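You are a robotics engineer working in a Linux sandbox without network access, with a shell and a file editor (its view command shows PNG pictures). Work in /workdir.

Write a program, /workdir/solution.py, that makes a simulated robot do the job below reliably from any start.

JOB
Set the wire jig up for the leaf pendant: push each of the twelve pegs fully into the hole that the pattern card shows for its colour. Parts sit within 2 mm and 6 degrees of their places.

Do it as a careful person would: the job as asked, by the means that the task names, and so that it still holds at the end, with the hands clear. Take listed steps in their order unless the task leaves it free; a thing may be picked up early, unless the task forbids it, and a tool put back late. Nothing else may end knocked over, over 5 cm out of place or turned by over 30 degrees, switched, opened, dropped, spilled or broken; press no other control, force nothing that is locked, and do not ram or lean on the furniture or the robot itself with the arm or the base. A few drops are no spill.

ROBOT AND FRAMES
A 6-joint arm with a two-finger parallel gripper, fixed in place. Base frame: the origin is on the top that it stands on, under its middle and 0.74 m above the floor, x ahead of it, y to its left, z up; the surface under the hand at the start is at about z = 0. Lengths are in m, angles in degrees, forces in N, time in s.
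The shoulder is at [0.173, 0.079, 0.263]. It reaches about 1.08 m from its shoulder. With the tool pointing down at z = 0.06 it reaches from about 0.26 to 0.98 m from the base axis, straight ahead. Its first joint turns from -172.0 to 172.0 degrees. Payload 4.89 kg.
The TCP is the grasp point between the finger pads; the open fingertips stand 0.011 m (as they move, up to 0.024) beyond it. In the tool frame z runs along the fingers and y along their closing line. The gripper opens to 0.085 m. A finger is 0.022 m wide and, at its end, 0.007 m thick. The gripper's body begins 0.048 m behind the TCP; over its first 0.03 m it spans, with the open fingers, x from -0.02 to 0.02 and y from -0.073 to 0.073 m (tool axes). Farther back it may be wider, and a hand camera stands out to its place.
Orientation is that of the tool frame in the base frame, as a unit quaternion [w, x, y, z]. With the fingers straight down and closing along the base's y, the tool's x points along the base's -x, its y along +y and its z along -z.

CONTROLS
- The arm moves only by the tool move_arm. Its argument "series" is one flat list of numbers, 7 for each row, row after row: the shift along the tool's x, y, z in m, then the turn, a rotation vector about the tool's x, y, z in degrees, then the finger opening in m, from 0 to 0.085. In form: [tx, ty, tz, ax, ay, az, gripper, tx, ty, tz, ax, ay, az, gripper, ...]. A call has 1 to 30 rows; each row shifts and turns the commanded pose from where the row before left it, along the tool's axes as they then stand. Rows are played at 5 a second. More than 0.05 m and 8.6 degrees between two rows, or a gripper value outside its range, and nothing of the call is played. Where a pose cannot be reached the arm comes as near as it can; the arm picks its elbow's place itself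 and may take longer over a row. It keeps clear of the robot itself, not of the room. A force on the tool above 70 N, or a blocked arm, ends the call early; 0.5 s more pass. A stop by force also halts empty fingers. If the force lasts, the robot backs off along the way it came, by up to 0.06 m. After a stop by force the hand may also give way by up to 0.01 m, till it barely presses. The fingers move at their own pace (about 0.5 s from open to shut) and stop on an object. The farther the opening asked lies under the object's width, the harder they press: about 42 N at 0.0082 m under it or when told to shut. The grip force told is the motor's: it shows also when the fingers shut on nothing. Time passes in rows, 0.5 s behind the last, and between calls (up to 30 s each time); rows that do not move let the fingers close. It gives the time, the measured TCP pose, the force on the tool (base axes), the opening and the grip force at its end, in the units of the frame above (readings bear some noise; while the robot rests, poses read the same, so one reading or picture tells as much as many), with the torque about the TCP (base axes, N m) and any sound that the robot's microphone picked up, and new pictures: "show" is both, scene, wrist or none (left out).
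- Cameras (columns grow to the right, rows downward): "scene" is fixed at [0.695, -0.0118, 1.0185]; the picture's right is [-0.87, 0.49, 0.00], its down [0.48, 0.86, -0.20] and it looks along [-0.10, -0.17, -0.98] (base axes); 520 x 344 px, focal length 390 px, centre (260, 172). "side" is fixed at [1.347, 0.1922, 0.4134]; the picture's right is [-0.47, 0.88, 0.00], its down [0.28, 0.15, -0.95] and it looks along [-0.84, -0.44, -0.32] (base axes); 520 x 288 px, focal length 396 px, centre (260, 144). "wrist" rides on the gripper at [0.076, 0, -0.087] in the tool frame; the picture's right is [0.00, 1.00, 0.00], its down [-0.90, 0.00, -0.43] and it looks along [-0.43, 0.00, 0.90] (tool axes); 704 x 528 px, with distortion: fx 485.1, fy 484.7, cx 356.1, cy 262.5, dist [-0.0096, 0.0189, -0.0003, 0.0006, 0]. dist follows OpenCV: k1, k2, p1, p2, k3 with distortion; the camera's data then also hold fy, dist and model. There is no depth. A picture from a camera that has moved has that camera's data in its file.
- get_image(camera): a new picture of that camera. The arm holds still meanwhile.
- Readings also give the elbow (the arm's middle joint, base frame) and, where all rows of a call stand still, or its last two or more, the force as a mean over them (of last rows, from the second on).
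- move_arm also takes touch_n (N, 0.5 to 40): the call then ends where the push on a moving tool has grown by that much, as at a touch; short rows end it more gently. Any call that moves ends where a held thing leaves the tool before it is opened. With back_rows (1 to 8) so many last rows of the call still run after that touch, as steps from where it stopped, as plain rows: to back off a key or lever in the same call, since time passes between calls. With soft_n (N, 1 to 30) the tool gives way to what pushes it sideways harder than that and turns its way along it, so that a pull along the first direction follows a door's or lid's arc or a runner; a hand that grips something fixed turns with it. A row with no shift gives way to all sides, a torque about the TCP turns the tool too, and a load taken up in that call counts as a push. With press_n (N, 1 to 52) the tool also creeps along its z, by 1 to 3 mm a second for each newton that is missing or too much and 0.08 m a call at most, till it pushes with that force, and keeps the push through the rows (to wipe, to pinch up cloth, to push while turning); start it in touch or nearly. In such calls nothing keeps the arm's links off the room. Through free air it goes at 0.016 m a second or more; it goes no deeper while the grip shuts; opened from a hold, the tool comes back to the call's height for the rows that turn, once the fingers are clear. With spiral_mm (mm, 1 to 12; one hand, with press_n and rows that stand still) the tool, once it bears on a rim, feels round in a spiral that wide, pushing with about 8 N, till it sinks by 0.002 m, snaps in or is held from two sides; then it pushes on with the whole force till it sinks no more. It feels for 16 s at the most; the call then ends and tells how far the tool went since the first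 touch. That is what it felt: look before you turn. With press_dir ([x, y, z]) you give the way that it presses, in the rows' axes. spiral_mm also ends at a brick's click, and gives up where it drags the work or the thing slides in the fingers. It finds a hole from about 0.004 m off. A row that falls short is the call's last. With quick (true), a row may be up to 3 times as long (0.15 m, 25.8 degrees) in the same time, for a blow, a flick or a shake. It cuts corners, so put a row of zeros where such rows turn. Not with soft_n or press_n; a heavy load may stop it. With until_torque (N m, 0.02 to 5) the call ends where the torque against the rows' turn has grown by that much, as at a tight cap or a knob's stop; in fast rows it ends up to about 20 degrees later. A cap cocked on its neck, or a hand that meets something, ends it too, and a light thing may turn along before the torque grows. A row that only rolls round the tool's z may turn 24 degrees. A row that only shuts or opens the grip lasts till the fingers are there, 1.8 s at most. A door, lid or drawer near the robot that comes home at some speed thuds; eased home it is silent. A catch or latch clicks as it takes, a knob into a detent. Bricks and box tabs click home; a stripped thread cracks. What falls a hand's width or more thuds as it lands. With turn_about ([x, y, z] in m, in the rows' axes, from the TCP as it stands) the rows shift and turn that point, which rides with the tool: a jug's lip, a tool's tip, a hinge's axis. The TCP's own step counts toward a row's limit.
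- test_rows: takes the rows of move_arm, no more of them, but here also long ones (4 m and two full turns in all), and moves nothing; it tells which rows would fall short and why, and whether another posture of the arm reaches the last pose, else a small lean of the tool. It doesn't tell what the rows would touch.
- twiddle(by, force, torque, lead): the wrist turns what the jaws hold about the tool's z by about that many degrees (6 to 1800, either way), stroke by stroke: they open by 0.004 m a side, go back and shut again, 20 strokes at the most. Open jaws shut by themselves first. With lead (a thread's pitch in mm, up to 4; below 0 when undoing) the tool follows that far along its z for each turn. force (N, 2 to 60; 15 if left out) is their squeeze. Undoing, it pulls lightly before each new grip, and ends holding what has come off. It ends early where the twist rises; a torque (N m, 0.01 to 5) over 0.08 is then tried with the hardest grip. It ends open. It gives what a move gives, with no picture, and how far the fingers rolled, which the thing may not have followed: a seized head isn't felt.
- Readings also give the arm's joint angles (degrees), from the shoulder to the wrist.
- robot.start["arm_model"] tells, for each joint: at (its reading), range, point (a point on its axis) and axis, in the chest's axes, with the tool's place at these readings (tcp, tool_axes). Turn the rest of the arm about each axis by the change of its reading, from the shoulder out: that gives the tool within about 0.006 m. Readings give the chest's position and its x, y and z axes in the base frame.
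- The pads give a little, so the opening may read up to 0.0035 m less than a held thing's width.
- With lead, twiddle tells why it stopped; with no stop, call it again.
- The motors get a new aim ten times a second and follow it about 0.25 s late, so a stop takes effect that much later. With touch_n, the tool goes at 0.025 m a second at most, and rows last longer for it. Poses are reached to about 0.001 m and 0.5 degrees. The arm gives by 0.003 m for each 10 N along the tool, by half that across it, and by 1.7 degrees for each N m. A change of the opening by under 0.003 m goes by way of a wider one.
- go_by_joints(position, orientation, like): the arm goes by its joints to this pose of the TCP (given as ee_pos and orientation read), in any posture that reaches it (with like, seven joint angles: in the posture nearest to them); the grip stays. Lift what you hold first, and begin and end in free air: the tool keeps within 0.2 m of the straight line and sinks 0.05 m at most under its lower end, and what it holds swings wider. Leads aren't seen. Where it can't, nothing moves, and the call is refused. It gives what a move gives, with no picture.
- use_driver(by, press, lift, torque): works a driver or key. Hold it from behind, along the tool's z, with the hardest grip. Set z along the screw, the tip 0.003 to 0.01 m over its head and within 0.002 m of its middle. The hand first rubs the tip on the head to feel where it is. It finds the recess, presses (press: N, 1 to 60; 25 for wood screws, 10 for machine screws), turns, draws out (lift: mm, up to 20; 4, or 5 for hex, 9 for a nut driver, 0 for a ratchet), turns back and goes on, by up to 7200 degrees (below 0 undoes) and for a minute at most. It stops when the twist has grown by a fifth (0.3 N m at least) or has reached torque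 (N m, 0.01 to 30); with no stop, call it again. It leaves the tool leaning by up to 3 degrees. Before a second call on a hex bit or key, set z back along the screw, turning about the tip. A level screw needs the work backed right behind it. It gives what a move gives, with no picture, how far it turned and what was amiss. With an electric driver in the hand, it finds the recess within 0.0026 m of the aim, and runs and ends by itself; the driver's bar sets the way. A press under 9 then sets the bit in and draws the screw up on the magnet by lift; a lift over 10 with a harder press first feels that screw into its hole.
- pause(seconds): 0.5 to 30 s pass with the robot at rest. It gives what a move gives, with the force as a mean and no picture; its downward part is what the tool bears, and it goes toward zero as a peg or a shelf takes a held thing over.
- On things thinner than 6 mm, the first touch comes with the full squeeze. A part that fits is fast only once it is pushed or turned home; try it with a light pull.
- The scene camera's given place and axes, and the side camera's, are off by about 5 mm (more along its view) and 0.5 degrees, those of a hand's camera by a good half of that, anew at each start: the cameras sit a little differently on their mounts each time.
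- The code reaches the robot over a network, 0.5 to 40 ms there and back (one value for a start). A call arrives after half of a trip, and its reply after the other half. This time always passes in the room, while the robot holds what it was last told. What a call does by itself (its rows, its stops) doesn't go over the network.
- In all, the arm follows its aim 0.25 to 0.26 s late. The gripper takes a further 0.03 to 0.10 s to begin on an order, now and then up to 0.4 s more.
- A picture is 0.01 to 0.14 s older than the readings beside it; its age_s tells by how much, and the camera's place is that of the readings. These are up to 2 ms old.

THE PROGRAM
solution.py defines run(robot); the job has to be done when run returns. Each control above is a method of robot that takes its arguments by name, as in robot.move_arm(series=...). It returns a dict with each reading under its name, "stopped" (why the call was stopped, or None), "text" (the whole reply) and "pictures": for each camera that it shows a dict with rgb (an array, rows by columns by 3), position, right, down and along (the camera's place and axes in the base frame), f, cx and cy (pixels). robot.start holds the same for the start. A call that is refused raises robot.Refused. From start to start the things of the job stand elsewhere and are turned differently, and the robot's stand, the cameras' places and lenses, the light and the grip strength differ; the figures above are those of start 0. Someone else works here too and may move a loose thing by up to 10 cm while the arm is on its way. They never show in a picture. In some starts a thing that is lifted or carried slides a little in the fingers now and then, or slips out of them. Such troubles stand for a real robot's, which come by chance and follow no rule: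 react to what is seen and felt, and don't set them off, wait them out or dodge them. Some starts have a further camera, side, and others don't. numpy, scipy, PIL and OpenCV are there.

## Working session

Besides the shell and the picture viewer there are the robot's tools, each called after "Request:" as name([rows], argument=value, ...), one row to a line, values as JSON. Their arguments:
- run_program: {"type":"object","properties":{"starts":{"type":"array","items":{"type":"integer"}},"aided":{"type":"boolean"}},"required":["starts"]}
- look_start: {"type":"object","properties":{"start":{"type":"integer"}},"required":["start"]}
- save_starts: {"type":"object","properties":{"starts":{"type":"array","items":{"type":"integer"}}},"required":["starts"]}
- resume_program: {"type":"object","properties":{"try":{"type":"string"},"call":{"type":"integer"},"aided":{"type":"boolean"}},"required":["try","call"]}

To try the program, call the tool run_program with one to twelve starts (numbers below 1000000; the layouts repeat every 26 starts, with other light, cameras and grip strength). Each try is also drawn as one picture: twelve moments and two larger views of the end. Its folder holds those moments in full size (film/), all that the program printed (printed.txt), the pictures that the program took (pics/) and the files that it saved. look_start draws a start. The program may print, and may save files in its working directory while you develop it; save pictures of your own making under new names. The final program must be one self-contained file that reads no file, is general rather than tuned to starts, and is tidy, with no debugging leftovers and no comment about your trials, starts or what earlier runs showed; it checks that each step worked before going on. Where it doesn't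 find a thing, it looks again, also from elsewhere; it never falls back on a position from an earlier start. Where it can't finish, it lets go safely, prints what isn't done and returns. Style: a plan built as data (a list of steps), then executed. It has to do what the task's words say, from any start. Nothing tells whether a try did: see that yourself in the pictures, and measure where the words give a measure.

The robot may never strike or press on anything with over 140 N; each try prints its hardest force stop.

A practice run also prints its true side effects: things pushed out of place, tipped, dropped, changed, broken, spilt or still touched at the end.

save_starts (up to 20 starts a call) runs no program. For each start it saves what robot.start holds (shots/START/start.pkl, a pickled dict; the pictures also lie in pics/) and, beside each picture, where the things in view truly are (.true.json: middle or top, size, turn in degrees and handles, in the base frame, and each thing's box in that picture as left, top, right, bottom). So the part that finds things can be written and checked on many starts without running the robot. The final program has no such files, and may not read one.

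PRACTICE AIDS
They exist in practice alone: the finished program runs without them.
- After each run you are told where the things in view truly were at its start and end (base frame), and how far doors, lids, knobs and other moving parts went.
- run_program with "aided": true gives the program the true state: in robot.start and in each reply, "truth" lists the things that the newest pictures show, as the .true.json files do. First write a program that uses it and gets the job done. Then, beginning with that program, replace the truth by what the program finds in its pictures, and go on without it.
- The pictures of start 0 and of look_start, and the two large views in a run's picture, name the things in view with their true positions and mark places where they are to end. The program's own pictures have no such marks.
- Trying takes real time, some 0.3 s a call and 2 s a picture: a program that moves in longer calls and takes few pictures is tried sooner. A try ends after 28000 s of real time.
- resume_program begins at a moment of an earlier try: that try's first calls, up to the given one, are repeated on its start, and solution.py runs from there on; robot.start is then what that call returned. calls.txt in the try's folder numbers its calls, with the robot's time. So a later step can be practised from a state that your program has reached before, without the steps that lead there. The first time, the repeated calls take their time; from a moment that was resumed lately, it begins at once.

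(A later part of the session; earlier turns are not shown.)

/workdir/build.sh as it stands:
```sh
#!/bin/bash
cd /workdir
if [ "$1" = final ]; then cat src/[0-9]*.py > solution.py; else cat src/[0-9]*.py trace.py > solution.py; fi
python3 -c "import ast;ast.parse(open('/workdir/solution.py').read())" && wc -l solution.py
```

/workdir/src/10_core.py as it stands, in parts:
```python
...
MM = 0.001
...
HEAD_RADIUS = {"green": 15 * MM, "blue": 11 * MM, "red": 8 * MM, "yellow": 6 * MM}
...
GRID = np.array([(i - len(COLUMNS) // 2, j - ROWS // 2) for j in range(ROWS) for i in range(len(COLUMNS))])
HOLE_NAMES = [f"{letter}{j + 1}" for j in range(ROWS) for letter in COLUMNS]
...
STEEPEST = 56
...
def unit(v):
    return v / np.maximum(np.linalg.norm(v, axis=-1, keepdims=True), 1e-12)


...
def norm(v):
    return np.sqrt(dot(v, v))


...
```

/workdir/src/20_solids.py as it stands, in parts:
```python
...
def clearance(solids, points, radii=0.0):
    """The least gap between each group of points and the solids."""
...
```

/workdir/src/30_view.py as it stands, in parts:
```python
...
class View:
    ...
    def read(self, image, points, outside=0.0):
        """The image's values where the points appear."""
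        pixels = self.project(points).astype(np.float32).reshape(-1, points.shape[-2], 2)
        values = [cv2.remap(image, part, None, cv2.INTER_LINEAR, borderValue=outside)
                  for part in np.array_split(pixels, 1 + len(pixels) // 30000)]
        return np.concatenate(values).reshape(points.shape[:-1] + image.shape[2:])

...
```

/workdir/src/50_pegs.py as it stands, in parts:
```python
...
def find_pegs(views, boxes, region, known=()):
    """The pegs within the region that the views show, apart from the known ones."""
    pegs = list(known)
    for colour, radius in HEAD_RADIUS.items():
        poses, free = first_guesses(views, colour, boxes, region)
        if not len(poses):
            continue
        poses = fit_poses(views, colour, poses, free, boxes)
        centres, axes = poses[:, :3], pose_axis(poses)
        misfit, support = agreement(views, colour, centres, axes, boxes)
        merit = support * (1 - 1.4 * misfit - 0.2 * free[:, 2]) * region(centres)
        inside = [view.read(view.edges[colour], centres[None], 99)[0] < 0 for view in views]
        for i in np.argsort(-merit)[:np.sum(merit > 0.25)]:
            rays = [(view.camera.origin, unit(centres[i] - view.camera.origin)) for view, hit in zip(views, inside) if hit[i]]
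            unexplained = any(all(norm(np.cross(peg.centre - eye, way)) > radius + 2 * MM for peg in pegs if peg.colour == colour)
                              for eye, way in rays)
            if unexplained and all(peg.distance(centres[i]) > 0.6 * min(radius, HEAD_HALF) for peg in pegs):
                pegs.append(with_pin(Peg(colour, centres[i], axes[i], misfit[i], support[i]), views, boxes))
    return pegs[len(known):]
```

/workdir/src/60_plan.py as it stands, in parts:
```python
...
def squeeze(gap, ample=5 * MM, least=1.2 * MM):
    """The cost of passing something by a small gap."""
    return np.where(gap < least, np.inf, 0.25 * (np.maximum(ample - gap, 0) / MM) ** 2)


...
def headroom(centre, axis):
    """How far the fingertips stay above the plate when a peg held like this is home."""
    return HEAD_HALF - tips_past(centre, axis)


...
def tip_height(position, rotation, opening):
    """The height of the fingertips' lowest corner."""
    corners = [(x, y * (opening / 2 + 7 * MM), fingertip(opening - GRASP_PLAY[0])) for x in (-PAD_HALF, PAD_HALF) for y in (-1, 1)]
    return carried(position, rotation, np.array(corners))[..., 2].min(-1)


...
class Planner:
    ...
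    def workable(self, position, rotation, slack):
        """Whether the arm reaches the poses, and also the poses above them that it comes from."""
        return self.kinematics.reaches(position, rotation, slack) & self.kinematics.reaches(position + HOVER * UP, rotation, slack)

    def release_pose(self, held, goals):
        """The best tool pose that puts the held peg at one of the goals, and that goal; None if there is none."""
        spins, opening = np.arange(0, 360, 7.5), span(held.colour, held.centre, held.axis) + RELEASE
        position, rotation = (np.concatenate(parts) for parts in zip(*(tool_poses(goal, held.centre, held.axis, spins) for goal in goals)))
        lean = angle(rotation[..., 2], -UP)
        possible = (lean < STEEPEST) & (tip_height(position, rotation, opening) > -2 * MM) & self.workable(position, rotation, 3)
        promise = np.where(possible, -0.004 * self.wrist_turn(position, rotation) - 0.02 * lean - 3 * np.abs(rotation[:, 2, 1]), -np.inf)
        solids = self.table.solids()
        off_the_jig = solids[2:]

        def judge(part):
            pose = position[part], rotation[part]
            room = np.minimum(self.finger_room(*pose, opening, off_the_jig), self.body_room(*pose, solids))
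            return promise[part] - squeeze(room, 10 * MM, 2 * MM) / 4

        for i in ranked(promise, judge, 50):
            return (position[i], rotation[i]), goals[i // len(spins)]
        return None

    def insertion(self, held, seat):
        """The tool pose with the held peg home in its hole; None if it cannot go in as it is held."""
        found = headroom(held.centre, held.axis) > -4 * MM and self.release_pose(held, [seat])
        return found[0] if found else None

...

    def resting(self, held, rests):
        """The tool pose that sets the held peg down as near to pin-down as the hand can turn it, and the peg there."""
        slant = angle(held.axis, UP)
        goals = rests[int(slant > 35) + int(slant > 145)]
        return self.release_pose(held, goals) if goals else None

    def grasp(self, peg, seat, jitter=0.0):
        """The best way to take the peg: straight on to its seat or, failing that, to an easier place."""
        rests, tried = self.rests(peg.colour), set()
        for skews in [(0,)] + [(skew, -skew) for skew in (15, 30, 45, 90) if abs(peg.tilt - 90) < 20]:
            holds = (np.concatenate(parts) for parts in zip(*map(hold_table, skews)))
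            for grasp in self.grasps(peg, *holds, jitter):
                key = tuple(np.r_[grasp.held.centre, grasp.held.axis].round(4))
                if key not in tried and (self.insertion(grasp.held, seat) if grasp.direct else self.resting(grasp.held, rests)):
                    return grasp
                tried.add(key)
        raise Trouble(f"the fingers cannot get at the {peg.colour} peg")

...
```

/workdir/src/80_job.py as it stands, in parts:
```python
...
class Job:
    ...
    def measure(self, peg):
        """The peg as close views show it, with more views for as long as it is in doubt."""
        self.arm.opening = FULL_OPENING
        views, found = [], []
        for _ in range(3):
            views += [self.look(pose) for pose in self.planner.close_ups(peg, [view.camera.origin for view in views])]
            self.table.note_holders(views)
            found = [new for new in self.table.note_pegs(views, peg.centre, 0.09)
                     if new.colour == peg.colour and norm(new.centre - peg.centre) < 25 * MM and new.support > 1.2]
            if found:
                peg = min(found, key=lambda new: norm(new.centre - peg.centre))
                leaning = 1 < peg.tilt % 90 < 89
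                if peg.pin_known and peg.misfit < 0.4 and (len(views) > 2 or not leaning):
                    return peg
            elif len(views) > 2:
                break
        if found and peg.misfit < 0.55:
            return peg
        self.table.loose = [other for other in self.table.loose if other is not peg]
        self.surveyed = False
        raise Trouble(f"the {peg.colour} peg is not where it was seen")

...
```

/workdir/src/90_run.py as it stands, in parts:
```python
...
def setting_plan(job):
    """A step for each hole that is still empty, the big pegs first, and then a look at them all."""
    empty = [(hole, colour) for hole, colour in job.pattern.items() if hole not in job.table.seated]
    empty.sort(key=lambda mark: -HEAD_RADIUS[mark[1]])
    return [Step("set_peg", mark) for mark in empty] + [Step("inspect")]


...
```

```bash
cd /workdir; sed -n 299,364p runs/010_start0/trace.txt | cut -c1-250; echo ...; sed -n 430,624p runs/010_start0/trace.txt | cut -c1-330
```

```text
set_peg  0 F3 yellow
  choose  yellow 0
  = <yellow [ 310.8 -189.5   21. ] ax[ 0.  0. -1.] m0.03 s2.0> (0.0s)
  measure  <yellow [ 310.8 -189.5   21. ] ax[ 0.  0. -1.] m0.03 s2.0>
    #142 t290 rows9 {'show': 'wrist'} [ 356.3 -133.2  130.3] w85.1 F [0.9, 0.5, 1.0]   
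    #143 t291 rows6 {'show': 'wrist'} [ 284.7 -257.2  132.1] w85.1 F [0.0, -0.1, 0.0]   
    note_pegs = [<yellow [ 310.7 -189.4   21. ] ax[ 0.  0. -1.] m0.02 s2.0> <yellow [ 302.7 -262.5   21. ] ax[ 0.  0. -1.] m0.03 s2.0>] (0.3s)
  = <yellow [ 310.7 -189.4   21. ] ax[ 0.  0. -1.] m0.02 s2.0> (0.5s)
  grasp = <grasp lean 10 open 25 direct True at [ 313.9 -190.2   39.7] <yellow [ 0.  0. 19.] ax[-0.17  0.    0.98] m0.00 s0.0>> (0.2s)
  take  <yellow [ 310.7 -189.4   21. ] ax[ 0.  0. -1.] m0.02 s2.0> <grasp lean 10 open 25 direct True at [ 313.9 -190.2   39.7] <yellow [ 0.  0. 19.] ax[-0.17  0.    0.98] m0.00 s0.0>>
    #144 t294 rows5 {'show': 'wrist'} [ 314.2 -192.3   99.7] w25.0 F [-0.2, -0.7, -0.3]   
    refit = <yellow [ 310.9 -189.4   21. ] ax[ 0.  0. -1.] m0.03 s1.0> (0.0s)
    #145 t298 rows17 {'show': 'wrist', 'touch_n': 5} [ 314.4 -189.4   41.1] w25.0 F [0.5, 0.6, -0.2]   
    refit = <yellow [ 310.9 -189.3   21. ] ax[ 0.  0. -1.] m0.06 s1.0> (0.0s)
    #146 t299 rows3 {'show': 'wrist', 'touch_n': 5} [ 313.2 -190.2   39.3] w25.0 F [0.2, -0.4, 0.3]   
    refit = <yellow [ 310.9 -189.4   21. ] ax[ 0.  0. -1.] m0.08 s1.0> (0.0s)
    #147 t300 rows2  [ 313.2 -190.1   39.3] w11.9 F [0.7, -0.2, 0.2]   
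    #148 t301 rows4  [ 313.9 -188.5  100.1] w11.9 F [0.6, -0.2, -0.2]   
  insert  <yellow [ 605.6 -248.3   37. ] ax[-0. -0. -1.] m0.00 s0.0>
    feel_for_hole  <yellow [ 605.6 -248.3   37. ] ax[-0. -0. -1.] m0.00 s0.0>
      TROUBLE the peg cannot be put in as it is held
    TROUBLE the peg cannot be put in as it is held
  TROUBLE the peg cannot be put in as it is held
recover 
  #149 t302 rows2  [ 314.  -188.4  110. ] w11.9 F [0.8, -1.2, 0.7]   
  set_down 
    #150 t305 rows12  [ 707.9 -128.4   98.9] w11.9 F [0.4, -0.3, 0.9]   
    #151 t308 rows6 {'touch_n': 3} [ 709.2 -129.4   54.3] w11.9 F [-0.1, 0.3, -0.3]   
    #152 t311 rows15 {'touch_n': 3} [ 709.6 -128.3   39.5] w11.9 F [0.9, 0.1, 0.3] stopped in row 12: the force on the tool changed by as much as was asked; the commanded pose now lies on the row's line, as far along as the tool got  
    #153 t312 rows2  [ 709.5 -128.2   39.5] w20.2 F [-1.2, -0.9, -0.1]   
    #154 t313 rows4  [ 708.9 -129.1   99. ] w20.2 F [0.5, 0.4, -0.9]   
  = <yellow [ 705.7 -130.3   21. ] ax[-0. -0. -1.] m0.00 s0.0> (0.2s)
set_peg  1 F3 yellow
  choose  yellow 1
  = <yellow [ 302.7 -262.5   21. ] ax[ 0.  0. -1.] m0.03 s2.0> (0.0s)
  measure  <yellow [ 302.7 -262.5   21. ] ax[ 0.  0. -1.] m0.03 s2.0>
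    #155 t316 rows12 {'show': 'wrist'} [ 330.1 -196.5  132.8] w85.1 F [0.1, -0.2, 0.7]   
    #156 t318 rows6 {'show': 'wrist'} [ 292.8 -336.1  132.2] w85.1 F [0.7, 0.0, 0.3]   
    note_pegs = [<yellow [ 302.9 -262.2   21. ] ax[ 0.  0. -1.] m0.02 s2.0>] (0.3s)
  = <yellow [ 302.9 -262.2   21. ] ax[ 0.  0. -1.] m0.02 s2.0> (0.5s)
  grasp = <grasp lean 0 open 25 direct True at [ 300.5 -261.6   38.5] <yellow [-2.5 -0.  17.5] ax[0. 0. 1.] m0.00 s0.0>> (0.3s)
  take  <yellow [ 302.9 -262.2   21. ] ax[ 0.  0. -1.] m0.02 s2.0> <grasp lean 0 open 25 direct True at [ 300.5 -261.6   38.5] <yellow [-2.5 -0.  17.5] ax[0. 0. 1.] m0.00 s0.0>>
    #157 t320 rows5 {'show': 'wrist'} [ 300.  -261.    99.7] w24.9 F [0.3, -0.6, -0.5]   
    refit = <yellow [ 302.9 -262.4   21. ] ax[ 0.  0. -1.] m0.02 s1.0> (0.0s)
    #158 t324 rows18 {'show': 'wrist', 'touch_n': 5} [ 299.3 -262.    39.9] w24.9 F [0.3, -0.7, -0.4]   
    refit = <yellow [ 302.9 -262.4   21. ] ax[ 0.  0. -1.] m0.09 s1.0> (0.0s)
    #159 t326 rows3 {'show': 'wrist', 'touch_n': 5} [ 300.8 -261.2   38.2] w24.9 F [-0.2, 0.1, 0.4]   
    refit = <yellow [ 302.9 -262.3   21. ] ax[ 0.  0. -1.] m0.08 s1.0> (0.0s)
    #160 t327 rows3 {'show': 'wrist', 'touch_n': 5} [ 299.6 -261.6   38. ] w24.9 F [0.1, -0.8, 0.1]   
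    #161 t328 rows2  [ 299.6 -261.5   38. ] w11.7 F [1.6, 0.3, -0.6]   
    #162 t329 rows4  [ 299.  -262.5   97.7] w11.7 F [-0.6, -0.2, 1.0]   
  insert  <yellow [ 605.6 -248.3   37. ] ax[-0. -0. -1.] m0.00 s0.0>
    feel_for_hole  <yellow [ 605.6 -248.3   37. ] ax[-0. -0. -1.] m0.00 s0.0>
      #163 t334 rows18  [ 606.2 -250.3   94.8] w11.7 F [0.4, -0.8, -0.1]   
      #164 t336 rows8 {'show': 'wrist', 'touch_n': 4} [ 606.1 -250.6   69.8] w11.7 F [0.1, -0.9, 0.3]   TRUTH-held [-0.4 -0.4  0.1] tool [ 0.4  0.4 -0.1] tilt 1 vs 0
      refit = <yellow [-3.3 -0.  16.6] ax[0. 0. 1.] m0.55 s1.0> (0.0s)
      #165 t337 rows2  [ 605.5 -251.7   66.3] w11.7 F [0.0, -0.3, -0.3]   
      #166 t338 rows12 {'touch_n': 4} [ 605.6 -251.4   64.2] w11.7 F [0.0, -0.7, 0.2] stopped in row 4: the force on the tool changed by as much as was asked; the commanded pose now lies on the row's line, as far along as the tool got  
      #167 t341 rows3 {'press_n': 12, 'spiral_mm': 5} [ 605.2 -251.2   54.1] w11.7 F [0.0, -0.2, 1.3] stopped in row 3: it sank and bears again, or is held from two sides; the commanded pose is now the measured one  
    = [True True] (0.1s)
    #168 t342 rows3 {'press_n': 10} [ 605.4 -251.2   54.1] w11.7 F [-3.0, 1.5, 10.3]   
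    #169 t344 rows2  [ 605.4 -251.2   54. ] w19.5 F [-0.8, 0.4, 0.0]   
    #170 t345 rows5 {'show': 'wrist'} [ 604.3 -250.8  110.2] w19.5 F [0.2, -0.5, -0.1]   
    is_home  <yellow [ 605.6 -248.3   37. ] ax[-0. -0. -1.] m0.00 s0.0> [pic170] 0.004
      refit = <yellow [ 605.6 -248.3   35.9] ax[-0. -0. -1.] m0.31 s0.6> (0.0s)
    = True (0.1s)
...
set_peg  0 F9 yellow
  choose  yellow 0
  = <yellow [ 705.7 -130.3   21. ] ax[-0. -0. -1.] m0.00 s0.0> (0.0s)
  measure  <yellow [ 705.7 -130.3   21. ] ax[-0. -0. -1.] m0.00 s0.0>
    #200 t411 rows10 {'show': 'wrist'} [679.  -64.1 131.7] w85.3 F [0.0, 0.2, -0.8]   
    #201 t413 rows6 {'show': 'wrist'} [ 749.4 -188.7  131.5] w85.3 F [-0.8, -0.6, 0.5]   
    note_pegs = [<yellow [ 707.3 -130.1   21. ] ax[ 0.  0. -1.] m0.03 s2.0>] (0.2s)
  = <yellow [ 707.3 -130.1   21. ] ax[ 0.  0. -1.] m0.03 s2.0> (0.4s)
  grasp = <grasp lean 0 open 25 direct True at [ 707.3 -130.1   38.5] <yellow [ 0.   0.  17.5] ax[0. 0. 1.] m0.00 s0.0>> (0.3s)
  take  <yellow [ 707.3 -130.1   21. ] ax[ 0.  0. -1.] m0.03 s2.0> <grasp lean 0 open 25 direct True at [ 707.3 -130.1   38.5] <yellow [ 0.   0.  17.5] ax[0. 0. 1.] m0.00 s0.0>>
    #202 t414 rows4 {'show': 'wrist'} [ 708.2 -129.9   99. ] w25.0 F [0.2, 0.2, -0.5]   
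    refit = <yellow [ 707.4 -130.    21. ] ax[ 0.  0. -1.] m0.02 s1.0> (0.0s)
    #203 t419 rows18 {'show': 'wrist', 'touch_n': 5} [ 707.1 -129.9   39.1] w25.0 F [0.2, -0.5, -0.1]   
    refit = <yellow [ 707.4 -129.9   21. ] ax[ 0.  0. -1.] m0.02 s1.0> (0.0s)
    #204 t420 rows2  [ 707.2 -130.    39.1] w11.9 F [0.2, 0.4, -0.2]   
    #205 t421 rows4  [ 706.4 -130.6   98.5] w11.9 F [-0.1, -0.5, 0.1]   
  insert  <yellow [ 605.6 -344.3   37. ] ax[-0. -0. -1.] m0.00 s0.0>
    feel_for_hole  <yellow [ 605.6 -344.3   37. ] ax[-0. -0. -1.] m0.00 s0.0>
      #206 t423 rows9  [ 632.7 -285.8  127.4] w0.0 F [1.4, 0.3, -0.1] stopped in row 7: the held thing left the tool; the commanded pose is now the measured one  
      TROUBLE the arm stopped: stopped in row 7: the held thing left the tool; the commanded pose is now the measured one
    TROUBLE the arm stopped: stopped in row 7: the held thing left the tool; the commanded pose is now the measured one
  TROUBLE the arm stopped: stopped in row 7: the held thing left the tool; the commanded pose is now the measured one
recover 
  #207 t424 rows2  [ 633.5 -284.7  127.7] w0.0 F [-0.9, -0.3, 1.1]   
set_peg  1 F9 yellow
  choose  yellow 1
    survey  0
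      #208 t428 rows19 {'show': 'wrist'} [ 367.5 -128.9  281. ] w85.3 F [-0.1, 0.3, -0.4]   
      #209 t430 rows7 {'show': 'wrist'} [ 345.9 -310.2  281.8] w85.3 F [0.1, -0.9, 0.5]   
      #210 t433 rows9 {'show': 'wrist'} [ 606.6 -307.1  280.7] w85.3 F [-0.3, 0.0, -1.0]   
      #211 t435 rows8 {'show': 'wrist'} [ 844.3 -311.1  281.5] w85.3 F [0.1, 0.1, 0.4]   
      #212 t437 rows7 {'show': 'wrist'} [ 843.2 -132.8  279.7] w85.3 F [0.0, -0.3, -1.0]   
      #213 t439 rows8 {'show': 'wrist'} [ 606.9 -129.8  281.9] w85.3 F [-0.1, 1.2, -0.8]   
      note_pegs = [<yellow [ 707.2 -132.6    6. ] ax[0.82 0.57 0.  ] m0.31 s2.0> <yellow [ 711.6 -129.7   21. ] ax[ 0.  0. -1.] m0.55 s2.0>] (2.8s)
  = <yellow [ 711.6 -129.7   21. ] ax[ 0.  0. -1.] m0.55 s2.0> (3.4s)
  measure  <yellow [ 711.6 -129.7   21. ] ax[ 0.  0. -1.] m0.55 s2.0>
    #214 t444 rows8 {'show': 'wrist'} [ 785.  -138.5  133.5] w85.3 F [-0.4, 0.1, 0.1]   
    #215 t446 rows6 {'show': 'wrist'} [ 641.7 -140.3  129.8] w85.3 F [0.2, 0.0, 0.7]   
    note_pegs = [<yellow [ 707.3 -132.9    6. ] ax[0.82 0.57 0.  ] m0.19 s2.0> <yellow [ 711.5 -128.3   21. ] ax[ 0.  0. -1.] m0.53 s2.0>] (0.3s)
    #216 t452 rows23 {'show': 'wrist'} [ 643.2 -100.2  132.6] w85.3 F [0.5, 0.3, -0.1]   
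    #217 t453 rows6 {'show': 'wrist'} [ 781.1 -136.4  132. ] w85.3 F [0.1, 0.2, -0.6]   
    note_pegs = [<yellow [ 707.4 -132.5    6. ] ax[0.83 0.55 0.  ] m0.22 s4.0> <yellow [ 703.2 -134.4   21. ] ax[ 0.  0. -1.] m0.63 s4.0>] (0.6s)
    #218 t456 rows6 {'show': 'wrist'} [667.8 -89.2 140.8] w85.3 F [0.3, 0.4, 0.4]   
    #219 t458 rows6 {'show': 'wrist'} [803.5 -95.   97.3] w85.3 F [-0.6, 0.6, -0.9]   
    note_pegs = [<yellow [ 707.4 -132.3    6. ] ax[0.84 0.55 0.  ] m0.21 s6.0> <yellow [ 710.2 -130.    21. ] ax[ 0.  0. -1.] m0.63 s6.0>] (0.9s)
    TROUBLE the yellow peg is not where it was seen
  TROUBLE the yellow peg is not where it was seen
recover 
  #220 t460 rows2  [804.8 -95.5 110.4] w85.3 F [0.5, 0.7, 0.7]   
inspect  0
  #221 t465 rows25 {'show': 'wrist'} [ 668.7 -289.7  183.1] w85.3 F [-0.5, 1.1, -0.1]   
  #222 t467 rows6 {'show': 'wrist'} [ 542.8 -289.4  185.1] w85.3 F [-0.5, -0.3, 0.2]   
  is_home  <green [ 605.6 -296.3   37. ] ax[-0. -0. -1.] m0.00 s0.0> [pic221 pic222] 0.002
    refit = <green [ 605.5 -296.2   37.7] ax[-0. -0. -1.] m0.33 s2.0> (0.1s)
  = True (0.1s)
  is_home  <blue [ 653.6 -312.3   37. ] ax[-0. -0. -1.] m0.00 s0.0> [pic221 pic222] 0.002
    refit = <blue [ 653.6 -312.6   38. ] ax[-0. -0. -1.] m0.37 s2.0> (0.0s)
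  = True (0.0s)
  is_home  <blue [ 557.6 -312.2   37. ] ax[-0. -0. -1.] m0.00 s0.0> [pic221 pic222] 0.002
    refit = <blue [ 557.5 -312.    37.5] ax[-0. -0. -1.] m0.41 s2.0> (0.0s)
  = True (0.0s)
  is_home  <red [ 637.6 -232.3   37. ] ax[-0. -0. -1.] m0.00 s0.0> [pic221 pic222] 0.002
    refit = <red [ 637.2 -232.8   38.4] ax[-0. -0. -1.] m0.27 s2.0> (0.0s)
  = True (0.0s)
  is_home  <red [ 573.6 -232.2   37. ] ax[-0. -0. -1.] m0.00 s0.0> [pic221 pic222] 0.002
    refit = <red [ 574.1 -232.4   38. ] ax[-0. -0. -1.] m0.32 s2.0> (0.0s)
  = True (0.0s)
  is_home  <red [ 653.6 -264.3   37. ] ax[-0. -0. -1.] m0.00 s0.0> [pic221 pic222] 0.002
    refit = <red [ 653.8 -264.4   38.2] ax[-0. -0. -1.] m0.24 s2.0> (0.0s)
  = True (0.0s)
  is_home  <red [ 557.6 -264.2   37. ] ax[-0. -0. -1.] m0.00 s0.0> [pic221 pic222] 0.002
    refit = <red [ 557.5 -264.3   37.5] ax[-0. -0. -1.] m0.29 s2.0> (0.0s)
  = True (0.0s)
  is_home  <yellow [ 605.6 -216.3   37. ] ax[-0. -0. -1.] m0.00 s0.0> [pic221 pic222] 0.002
    refit = <yellow [ 606.  -217.1   36.6] ax[-0. -0. -1.] m0.25 s1.2> (0.0s)
  = True (0.0s)
  is_home  <yellow [ 605.6 -248.3   37. ] ax[-0. -0. -1.] m0.00 s0.0> [pic221 pic222] 0.002
    refit = <yellow [ 605.7 -249.    36.1] ax[-0. -0. -1.] m0.25 s1.2> (0.0s)
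  = True (0.0s)
  is_home  <yellow [ 685.6 -296.3   37. ] ax[-0. -0. -1.] m0.00 s0.0> [pic221 pic222] 0.002
    refit = <yellow [ 685.8 -297.4   36.9] ax[-0. -0. -1.] m0.44 s2.0> (0.0s)
  = True (0.0s)
  is_home  <yellow [ 525.6 -296.2   37. ] ax[-0. -0. -1.] m0.00 s0.0> [pic221 pic222] 0.002
    refit = <yellow [ 525.2 -296.6   36.9] ax[-0. -0. -1.] m0.49 s2.0> (0.0s)
  = True (0.0s)
set_peg  2 F9 yellow
  choose  yellow 2
    survey  1
      #223 t472 rows22 {'show': 'wrist'} [ 308.3 -143.7  280.9] w85.3 F [-0.1, -0.9, 0.7]   
      #224 t475 rows8 {'show': 'wrist'} [ 284.8 -350.9  280.7] w85.3 F [1.1, 0.6, -0.5]   
      #225 t477 rows10 {'show': 'wrist'} [ 593.4 -345.1  280. ] w85.3 F [-0.6, 0.6, 0.2]   
      #226 t480 rows9 {'show': 'wrist'} [ 845.2 -391.8  274.3] w85.3 F [0.1, -0.4, 0.2]   
      #227 t482 rows9 {'show': 'wrist'} [ 882.6 -139.9  280.4] w85.3 F [0.4, 0.1, 0.5]   
      #228 t484 rows10 {'show': 'wrist'} [ 595.2 -141.8  279.6] w85.3 F [-1.0, 1.0, -0.4]   
      note_pegs = [<yellow [ 707.1 -132.5    6. ] ax[0.82 0.57 0.  ] m0.40 s4.2>] (1.5s)
  = <yellow [ 707.1 -132.5    6. ] ax[0.82 0.57 0.  ] m0.40 s4.2> (2.0s)
  measure  <yellow [ 707.1 -132.5    6. ] ax[0.82 0.57 0.  ] m0.40 s4.2>
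    #229 t488 rows7 {'show': 'wrist'} [650.3 -87.1 115.7] w85.3 F [0.1, 0.0, 0.3]   
    #230 t490 rows6 {'show': 'wrist'} [ 774.7 -158.7  113.5] w85.3 F [-0.6, 0.3, -1.2]   
    note_pegs = [<yellow [ 707.5 -132.3    6. ] ax[0.83 0.56 0.  ] m0.10 s2.0>] (0.2s)
  = <yellow [ 707.5 -132.3    6. ] ax[0.83 0.56 0.  ] m0.10 s2.0> (0.3s)
  grasp = <grasp lean 0 open 25 direct False at [ 707.5 -132.3   26.5] <yellow [ 0.   0.  20.5] ax[-1.  0.  0.] m0.00 s0.0>> (0.3s)
  take  <yellow [ 707.5 -132.3    6. ] ax[0.83 0.56 0.  ] m0.10 s2.0> <grasp lean 0 open 25 direct False at [ 707.5 -132.3   26.5] <yellow [ 0.   0.  20.5] ax[-1.  0.  0.] m0.00 s0.0>>
    #231 t492 rows6 {'show': 'wrist'} [ 707.2 -132.1   87.1] w24.7 F [0.7, -0.6, -0.1]   
    refit = <yellow [ 707.5 -132.2    6. ] ax[0.83 0.56 0.  ] m0.06 s1.0> (0.0s)
    #232 t496 rows18 {'show': 'wrist', 'touch_n': 5} [ 706.6 -132.8   27.7] w24.7 F [0.0, 0.4, 0.3]   
    refit = <yellow [ 707.7 -132.     6. ] ax[0.83 0.56 0.  ] m0.08 s1.0> (0.0s)
    #233 t498 rows3 {'show': 'wrist', 'touch_n': 5} [ 707.4 -132.1   26.2] w24.7 F [1.0, -0.1, 0.2]   
    refit = <yellow [ 707.6 -132.2    6. ] ax[0.83 0.56 0.  ] m0.15 s1.0> (0.0s)
    #234 t499 rows2  [ 707.3 -132.1   26.7] w11.6 F [-0.2, -0.4, 2.2]   
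    #235 t500 rows4  [ 706.7 -132.4   86.1] w11.6 F [0.7, -0.7, 0.3]   
  set_down 
    #236 t502 rows6  [ 606.3 -130.2   85.8] w11.6 F [0.2, 1.2, 0.3]   
    #237 t505 rows6 {'touch_n': 3} [ 606.4 -129.    39.8] w11.6 F [0.4, 0.3, -0.5]   
    #238 t507 rows15 {'touch_n': 3} [ 606.2 -129.1   26.8] w11.6 F [-0.3, 0.1, -0.1] stopped in row 11: the force on the tool changed by as much as was asked; the commanded pose now lies on the row's line, as far along as the tool got  
    #239 t509 rows2  [ 606.2 -129.1   26.7] w19.8 F [-0.2, 0.1, 0.7]   
    #240 t510 rows4  [ 606.3 -129.3   86.6] w19.8 F [0.2, 0.5, 1.3]   
  = <yellow [ 605.7 -130.3    6. ] ax[1. 0. 0.] m0.00 s0.0> (0.1s)
  measure  <yellow [ 605.7 -130.3    6. ] ax[1. 0. 0.] m0.00 s0.0>
    #241 t511 rows4 {'show': 'wrist'} [615.3 -57.2 117.3] w84.9 F [0.5, 0.0, 0.8]   
    #242 t513 rows6 {'show': 'wrist'} [ 614.8 -202.6  116.6] w84.9 F [0.4, -0.3, -0.2]   
    note_pegs = [<yellow [ 606.4 -129.7    6. ] ax[1.   0.01 0.  ] m0.09 s2.0>] (0.2s)
  = <yellow [ 606.4 -129.7    6. ] ax[1.   0.01 0.  ] m0.09 s2.0> (0.4s)
  grasp = <grasp lean 50 open 25 direct True at [ 587.7 -129.9   24.9] <yellow [-2.5 -0.  26.5] ax[0.64 0.   0.77] m0.00 s0.0>> (0.3s)
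  take  <yellow [ 606.4 -129.7    6. ] ax[1.   0.01 0.  ] m0.09 s2.0> <grasp lean 50 open 25 direct True at [ 587.7 -129.9   24.9] <yellow [-2.5 -0.  26.5] ax[0.64 0.   0.77] m0.00 s0.0>>
    #243 t519 rows26 {'show': 'wrist'} [ 587.5 -130.5   84.7] w25.0 F [0.1, 1.2, -0.2]   
    refit = <yellow [ 605.3 -129.4    6. ] ax[1.   0.01 0.  ] m0.09 s1.0> (0.0s)
    #244 t523 rows17 {'show': 'wrist', 'touch_n': 5} [ 587.  -129.2   26. ] w25.0 F [0.2, 0.1, -0.3]   
    refit = <yellow [ 605.5 -129.6    6. ] ax[1.   0.01 0.  ] m0.11 s1.0> (0.0s)
    #245 t524 rows3 {'show': 'wrist', 'touch_n': 5} [ 586.9 -129.2   25. ] w25.0 F [-0.8, 0.2, -0.6]   
    refit = <yellow [ 605.4 -129.7    6. ] ax[1.   0.01 0.  ] m0.15 s1.0> (0.0s)
    #246 t526 rows2  [ 586.9 -129.3   25.1] w12.2 F [0.0, -0.2, 0.1]   
    #247 t527 rows4  [ 586.3 -129.6   85.3] w12.2 F [0.5, -0.9, -0.4]   
  insert  <yellow [ 605.6 -344.3   37. ] ax[-0. -0. -1.] m0.00 s0.0>
    feel_for_hole  <yellow [ 605.6 -344.3   37. ] ax[-0. -0. -1.] m0.00 s0.0>
      #248 t531 rows17  [ 622.8 -344.2   95.9] w12.2 F [-0.5, 0.0, -0.8]   
      #249 t533 rows8 {'show': 'wrist', 'touch_n': 4} [ 623.6 -344.5   71.3] w12.2 F [-1.1, 0.0, 0.9]   TRUTH-held [-0.6 -0.3  0. ] tool [-0.5  0.3  0.3] tilt 1 vs 0
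      refit = <yellow [-2.7 -0.  25.9] ax[0.64 0.   0.77] m0.49 s1.0> (0.0s)
      #250 t534 rows2  [ 623.2 -343.7   68.6] w12.2 F [0.4, 0.0, -0.1]   
      #251 t535 rows12 {'touch_n': 4} [ 623.6 -344.    64.9] w12.2 F [0.7, -0.3, -0.8] stopped in row 4: the force on the tool changed by as much as was asked; the commanded pose now lies on the row's line, as far along as the tool got  
      #252 t553 rows3 {'press_n': 12, 'spiral_mm': 5} [ 622.3 -344.    55.4] w11.6 F [0.5, 6.5, 9.0]   
    = [True True] (0.1s)
    #253 t554 rows3 {'press_n': 10} [ 622.3 -344.2   55.4] w11.6 F [2.1, 6.1, 8.8]   
    #254 t556 rows2  [ 622.3 -344.2   55.5] w19.9 F [0.4, 0.6, 0.5]   
    #255 t557 rows5 {'show': 'wrist'} [ 622.  -346.7  113.1] w19.9 F [-0.1, -0.5, -0.5]   
    is_home  <yellow [ 605.6 -344.3   37. ] ax[-0. -0. -1.] m0.00 s0.0> [pic255] 0.004
      refit = <yellow [ 605.6 -344.3   36.2] ax[-0. -0. -1.] m0.14 s0.6> (0.0s)
      #256 t560 rows8 {'show': 'wrist'} [ 578.6 -410.7  146.2] w85.2 F [-0.7, 0.3, -0.1]   
      #257 t561 rows6 {'show': 'wrist'} [ 613.5 -269.5  145.7] w85.2 F [-0.2, 0.0, -0.3]   
      refit = <yellow [ 605.3 -344.6   35.4] ax[-0. -0. -1.] m0.33 s1.2> (0.1s)
    = True (0.3s)
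inspect  0
  #258 t565 rows15 {'show': 'wrist'} [ 668.  -289.1  184.4] w85.2 F [-0.4, 0.3, -0.1]   
  #259 t567 rows6 {'show': 'wrist'} [ 542.7 -288.   184. ] w85.2 F [0.3, -0.5, 0.3]   
  is_home  <green [ 605.6 -296.3   37. ] ax[-0. -0. -1.] m0.00 s0.0> [pic258 pic259] 0.002
    refit = <green [ 605.5 -296.3   37.3] ax[-0. -0. -1.] m0.31 s2.0> (0.1s)
  = True (0.1s)
  is_home  <blue [ 653.6 -312.3   37. ] ax[-0. -0. -1.] m0.00 s0.0> [pic258 pic259] 0.002
    refit = <blue [ 653.8 -312.8   37.5] ax[-0. -0. -1.] m0.39 s2.0> (0.0s)
  = True (0.0s)
  is_home  <blue [ 557.6 -312.2   37. ] ax[-0. -0. -1.] m0.00 s0.0> [pic258 pic259] 0.002
    refit = <blue [ 557.2 -312.2   36.7] ax[-0. -0. -1.] m0.40 s2.0> (0.0s)
  = True (0.0s)
  is_home  <red [ 637.6 -232.3   37. ] ax[-0. -0. -1.] m0.00 s0.0> [pic258 pic259] 0.002
    refit = <red [ 637.4 -232.7   37.7] ax[-0. -0. -1.] m0.25 s2.0> (0.0s)
  = True (0.0s)
  is_home  <red [ 573.6 -232.2   37. ] ax[-0. -0. -1.] m0.00 s0.0> [pic258 pic259] 0.002
    refit = <red [ 574.1 -232.4   37.1] ax[-0. -0. -1.] m0.32 s2.0> (0.0s)
  = True (0.0s)
  is_home  <red [ 653.6 -264.3   37. ] ax[-0. -0. -1.] m0.00 s0.0> [pic258 pic259] 0.002
    refit = <red [ 653.9 -264.4   37.6] ax[-0. -0. -1.] m0.26 s2.0> (0.0s)
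  = True (0.0s)
  is_home  <red [ 557.6 -264.2   37. ] ax[-0. -0. -1.] m0.00 s0.0> [pic258 pic259] 0.002
    refit = <red [ 557.5 -264.3   36.7] ax[-0. -0. -1.] m0.28 s2.0> (0.0s)
  = True (0.0s)
  is_home  <yellow [ 605.6 -216.3   37. ] ax[-0. -0. -1.] m0.00 s0.0> [pic258 pic259] 0.002
    refit = <yellow [ 606.  -216.9   35.4] ax[-0. -0. -1.] m0.18 s1.2> (0.0s)
  = True (0.0s)
  is_home  <yellow [ 605.6 -248.3   37. ] ax[-0. -0. -1.] m0.00 s0.0> [pic258 pic259] 0.002
    refit = <yellow [ 605.7 -248.9   35.2] ax[-0. -0. -1.] m0.23 s1.2> (0.0s)
  = True (0.0s)
  is_home  <yellow [ 685.6 -296.3   37. ] ax[-0. -0. -1.] m0.00 s0.0> [pic258 pic259] 0.002
    refit = <yellow [ 686.  -297.2   36. ] ax[-0. -0. -1.] m0.28 s1.2> (0.0s)
  = True (0.0s)
  is_home  <yellow [ 525.6 -296.2   37. ] ax[-0. -0. -1.] m0.00 s0.0> [pic258 pic259] 0.002
    refit = <yellow [ 525.3 -296.1   36.2] ax[-0. -0. -1.] m0.28 s1.2> (0.0s)
  = True (0.0s)
  is_home  <yellow [ 605.6 -344.3   37. ] ax[-0. -0. -1.] m0.00 s0.0> [pic258 pic259] 0.002
    refit = <yellow [ 605.9 -345.7   35.4] ax[-0. -0. -1.] m0.28 s1.2> (0.0s)
    #260 t572 rows19 {'show': 'wrist'} [ 562.2 -287.6  149. ] w85.2 F [-0.5, -0.2, 0.3]   
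    #261 t573 rows6 {'show': 'wrist'} [ 662.3 -390.1  146.1] w85.2 F [0.1, 0.8, -0.6]   
    refit = <yellow [ 606.1 -344.5   36.1] ax[-0. -0. -1.] m0.23 s1.2> (0.1s)
  = True (0.2s)
#262 t578 rows18  [ 606.7 -131.5  280.7] w85.2 F [-1.5, 0.4, -0.4]   
jig [ 0.6056 -0.2803  0.    ] 179.9700579169905 Optics(mount=array([-0.0004,  0.0004, -0.0059,  0.0042,  0.0018, -0.001 ]), white=array([1.0107, 1.0295, 0.9598], dtype=float32), table=np.float32(0.48727447))
```

```bash
cd /workdir; python3 - <<'E'
import re
def sub(f,a,b,n=1):
    s=open(f).read(); assert s.count(a)>=1,(f,a); open(f,'w').write(s.replace(a,b))
sub('src/60_plan.py','''    def release_pose(self, held, goals):
        """The best tool pose that puts the held peg at one of the goals, and that goal; None if there is none."""''','''    def release_pose(self, held, goals, margin):
        """The best tool pose that puts the held peg at one of the goals, and that goal; None if there is none.

        A margin of one leaves room for the peg to lie a little differently in the fingers than planned.
        """''')
sub('src/60_plan.py','''        possible = (lean < STEEPEST) & (tip_height(position, rotation, opening) > -2 * MM) & self.workable(position, rotation, 3)''',
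'''        possible = (lean < STEEPEST + 6 * (1 - margin)) & (tip_height(position, rotation, opening) > (2 * margin - 4) * MM)
        possible &= self.workable(position, rotation, 3 * margin)''')
sub('src/60_plan.py','squeeze(room, 10 * MM, 2 * MM) / 4','squeeze(room, 10 * MM, 2.5 * MM * margin) / 4')
sub('src/60_plan.py','def insertion(self, held, seat):','def insertion(self, held, seat, margin=0):')
sub('src/60_plan.py','headroom(held.centre, held.axis) > -4 * MM and self.release_pose(held, [seat])','headroom(held.centre, held.axis) > -6 * MM and self.release_pose(held, [seat], margin)')
sub('src/60_plan.py','def resting(self, held, rests):','def resting(self, held, rests, margin=0):')
sub('src/60_plan.py','self.release_pose(held, goals) if','self.release_pose(held, goals, margin) if')
sub('src/60_plan.py','(self.insertion(grasp.held, seat) if grasp.direct else self.resting(grasp.held, rests))','(self.insertion(grasp.held, seat, 1) if grasp.direct else self.resting(grasp.held, rests, 1))')
sub('src/50_pegs.py','''            rays = [(view.camera.origin, unit(centres[i] - view.camera.origin)) for view, hit in zip(views, inside) if hit[i]]
            unexplained = any(all(norm(np.cross(peg.centre - eye, way)) > radius + 2 * MM for peg in pegs if peg.colour == colour)
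                              for eye, way in rays)
''','''            sights = [centres[i] + np.arange(-0.08, 0.08, 1 * MM)[:, None] * unit(centres[i] - view.camera.origin)
                      for view, hit in zip(views, inside) if hit[i]]
            unexplained = any(clearance([peg for peg in pegs if peg.colour == colour], sight) > 2 * MM for sight in sights)
''')
sub('src/80_job.py','peg = min(found, key=lambda new: norm(new.centre - peg.centre))','peg = min(found, key=lambda new: norm(new.centre - peg.centre) + 0.04 * new.misfit)')
sub('src/90_run.py','''    """A step for each hole that is still empty, the big pegs first, and then a look at them all."""''','''    """A step for each hole that is still empty, from the middle outward, and then a look at them all."""''')
sub('src/90_run.py','''    empty.sort(key=lambda mark: -HEAD_RADIUS[mark[1]])''','''    empty.sort(key=lambda mark: norm(GRID[HOLE_NAMES.index(mark[0])]))''')
E
./build.sh; cat t_pegs2.py | head -40; cat all_truth.txt | head -30
```

```text
1631 solution.py
exec(open('dev.py').read())
ims=[];E=[]
for s in STARTS:
    jig,items,T,boxes=world(s)
    C=[(t,v) for t,v in items if t[0]=='peg']
    for (t,a),(_,b) in zip(C[::2],C[1::2]):
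        c=np.array(t[1]['centre']);t0=time.time()
        P=find_pegs([a,b],boxes,lambda q:norm(q-c)<0.05)
        P=[p for p in P if p.colour in t[1]['name']]
        if not P: print(s,'missing',t[1]);p=None
        else:
            p=min(P,key=lambda p:norm(p.centre-c));x,e,dt=compare(p,[t[1]])
            bad=norm(e)>1.5 or abs(dt)>4 or p.misfit>0.3
            E.append([p.misfit,abs(p.evidence[0]-p.evidence[1]),*e])
            if bad: print(s,p.colour,jig.local(p.centre),e.round(1),x['tilt'],round(dt),round(p.misfit,2),np.round(p.info,2),np.round(p.evidence,2),round(time.time()-t0,1))
        if p is None or bad or 5<x['tilt']<85 or x['tilt']>100: ims+=[crop(draw(v,P),v.project(c),55) for v in (a,b)]
E=np.array(E);print(len(E),np.percentile(E,[0,10,50,90,100],axis=0))
sheet(ims[:40],'v/pg.png',8,2)
== 0 [0.4763, -0.3632, 0.2839] [0.0, 0.0, 1.0, 0.0] ['scene', 'wrist', 'side'] [-0.0, -0.0001, 0.2629] [0.1732, 0.0789, 0.0] 11
    blue jig peg [0.536, -0.382, 0.016] 0.022 -160.0 0
    blue jig peg [0.881, -0.202, 0.016] 0.022 -94.0 0
    green jig peg [0.706, -0.387, 0.015] 0.03 -1.0 91
    pattern card [0.61, -0.524, 0.133] 0.42 180.0 0
    peg holder [0.415, -0.255, 0.011] 0.09 -180.0 0
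    red jig peg [0.348, -0.173, 0.016] 0.016 35.0 0
    red jig peg [0.626, -0.389, 0.016] 0.016 138.0 0
    red jig peg [0.679, -0.128, 0.016] 0.016 138.0 0
    red jig peg [0.911, -0.271, 0.016] 0.016 -176.0 0
    yellow jig peg [0.302, -0.262, 0.016] 0.012 64.0 0
    yellow jig peg [0.339, -0.233, 0.016] 0.012 -37.0 0
    yellow jig peg [0.534, -0.122, 0.016] 0.012 -15.0 0
    yellow jig peg [0.899, -0.371, 0.016] 0.012 -98.0 0
== 1 [0.2292, -0.402, 0.2603] [0.0, 0.0, 1.0, 0.0] ['scene', 'wrist', 'side'] [-0.0, 0.0001, 0.2629] [0.1975, 0.0119, 0.0] 10
    blue jig peg [0.224, -0.333, 0.016] 0.022 68.0 0
    blue jig peg [0.455, -0.593, 0.016] 0.022 -86.0 0
    felt washer [-0.011, -0.173, 0.004] 0.04 -45.0 0
    green jig peg [0.342, -0.862, 0.016] 0.03 64.0 0
    pattern card [0.074, -0.731, 0.133] 0.42 137.0 0
    peg holder [0.166, -0.4, 0.011] 0.09 142.0 0
    red jig peg [0.115, -0.585, 0.016] 0.016 -99.0 0
    red jig peg [0.173, -0.511, 0.016] 0.016 -126.0 0
    red jig peg [0.386, -0.479, 0.016] 0.016 54.0 0
    red jig peg [0.484, -0.773, 0.016] 0.016 170.0 0
    yellow jig peg [0.299, -0.467, 0.016] 0.012 -132.0 0
    yellow jig peg [0.42, -0.513, 0.016] 0.012 -120.0 0
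    yellow jig peg [0.569, -0.696, 0.016] 0.012 2.0 0
== 2 [0.5492, 0.1195, 0.3125] [0.0, 0.001, 1.0, 0.0] ['scene', 'wrist', 'side'] [0.0001, 0.0002, 0.263] [0.0641, 0.1379, 0.0] 12
    blue jig peg [0.34, -0.264, 0.016] 0.022 166.0 0
```

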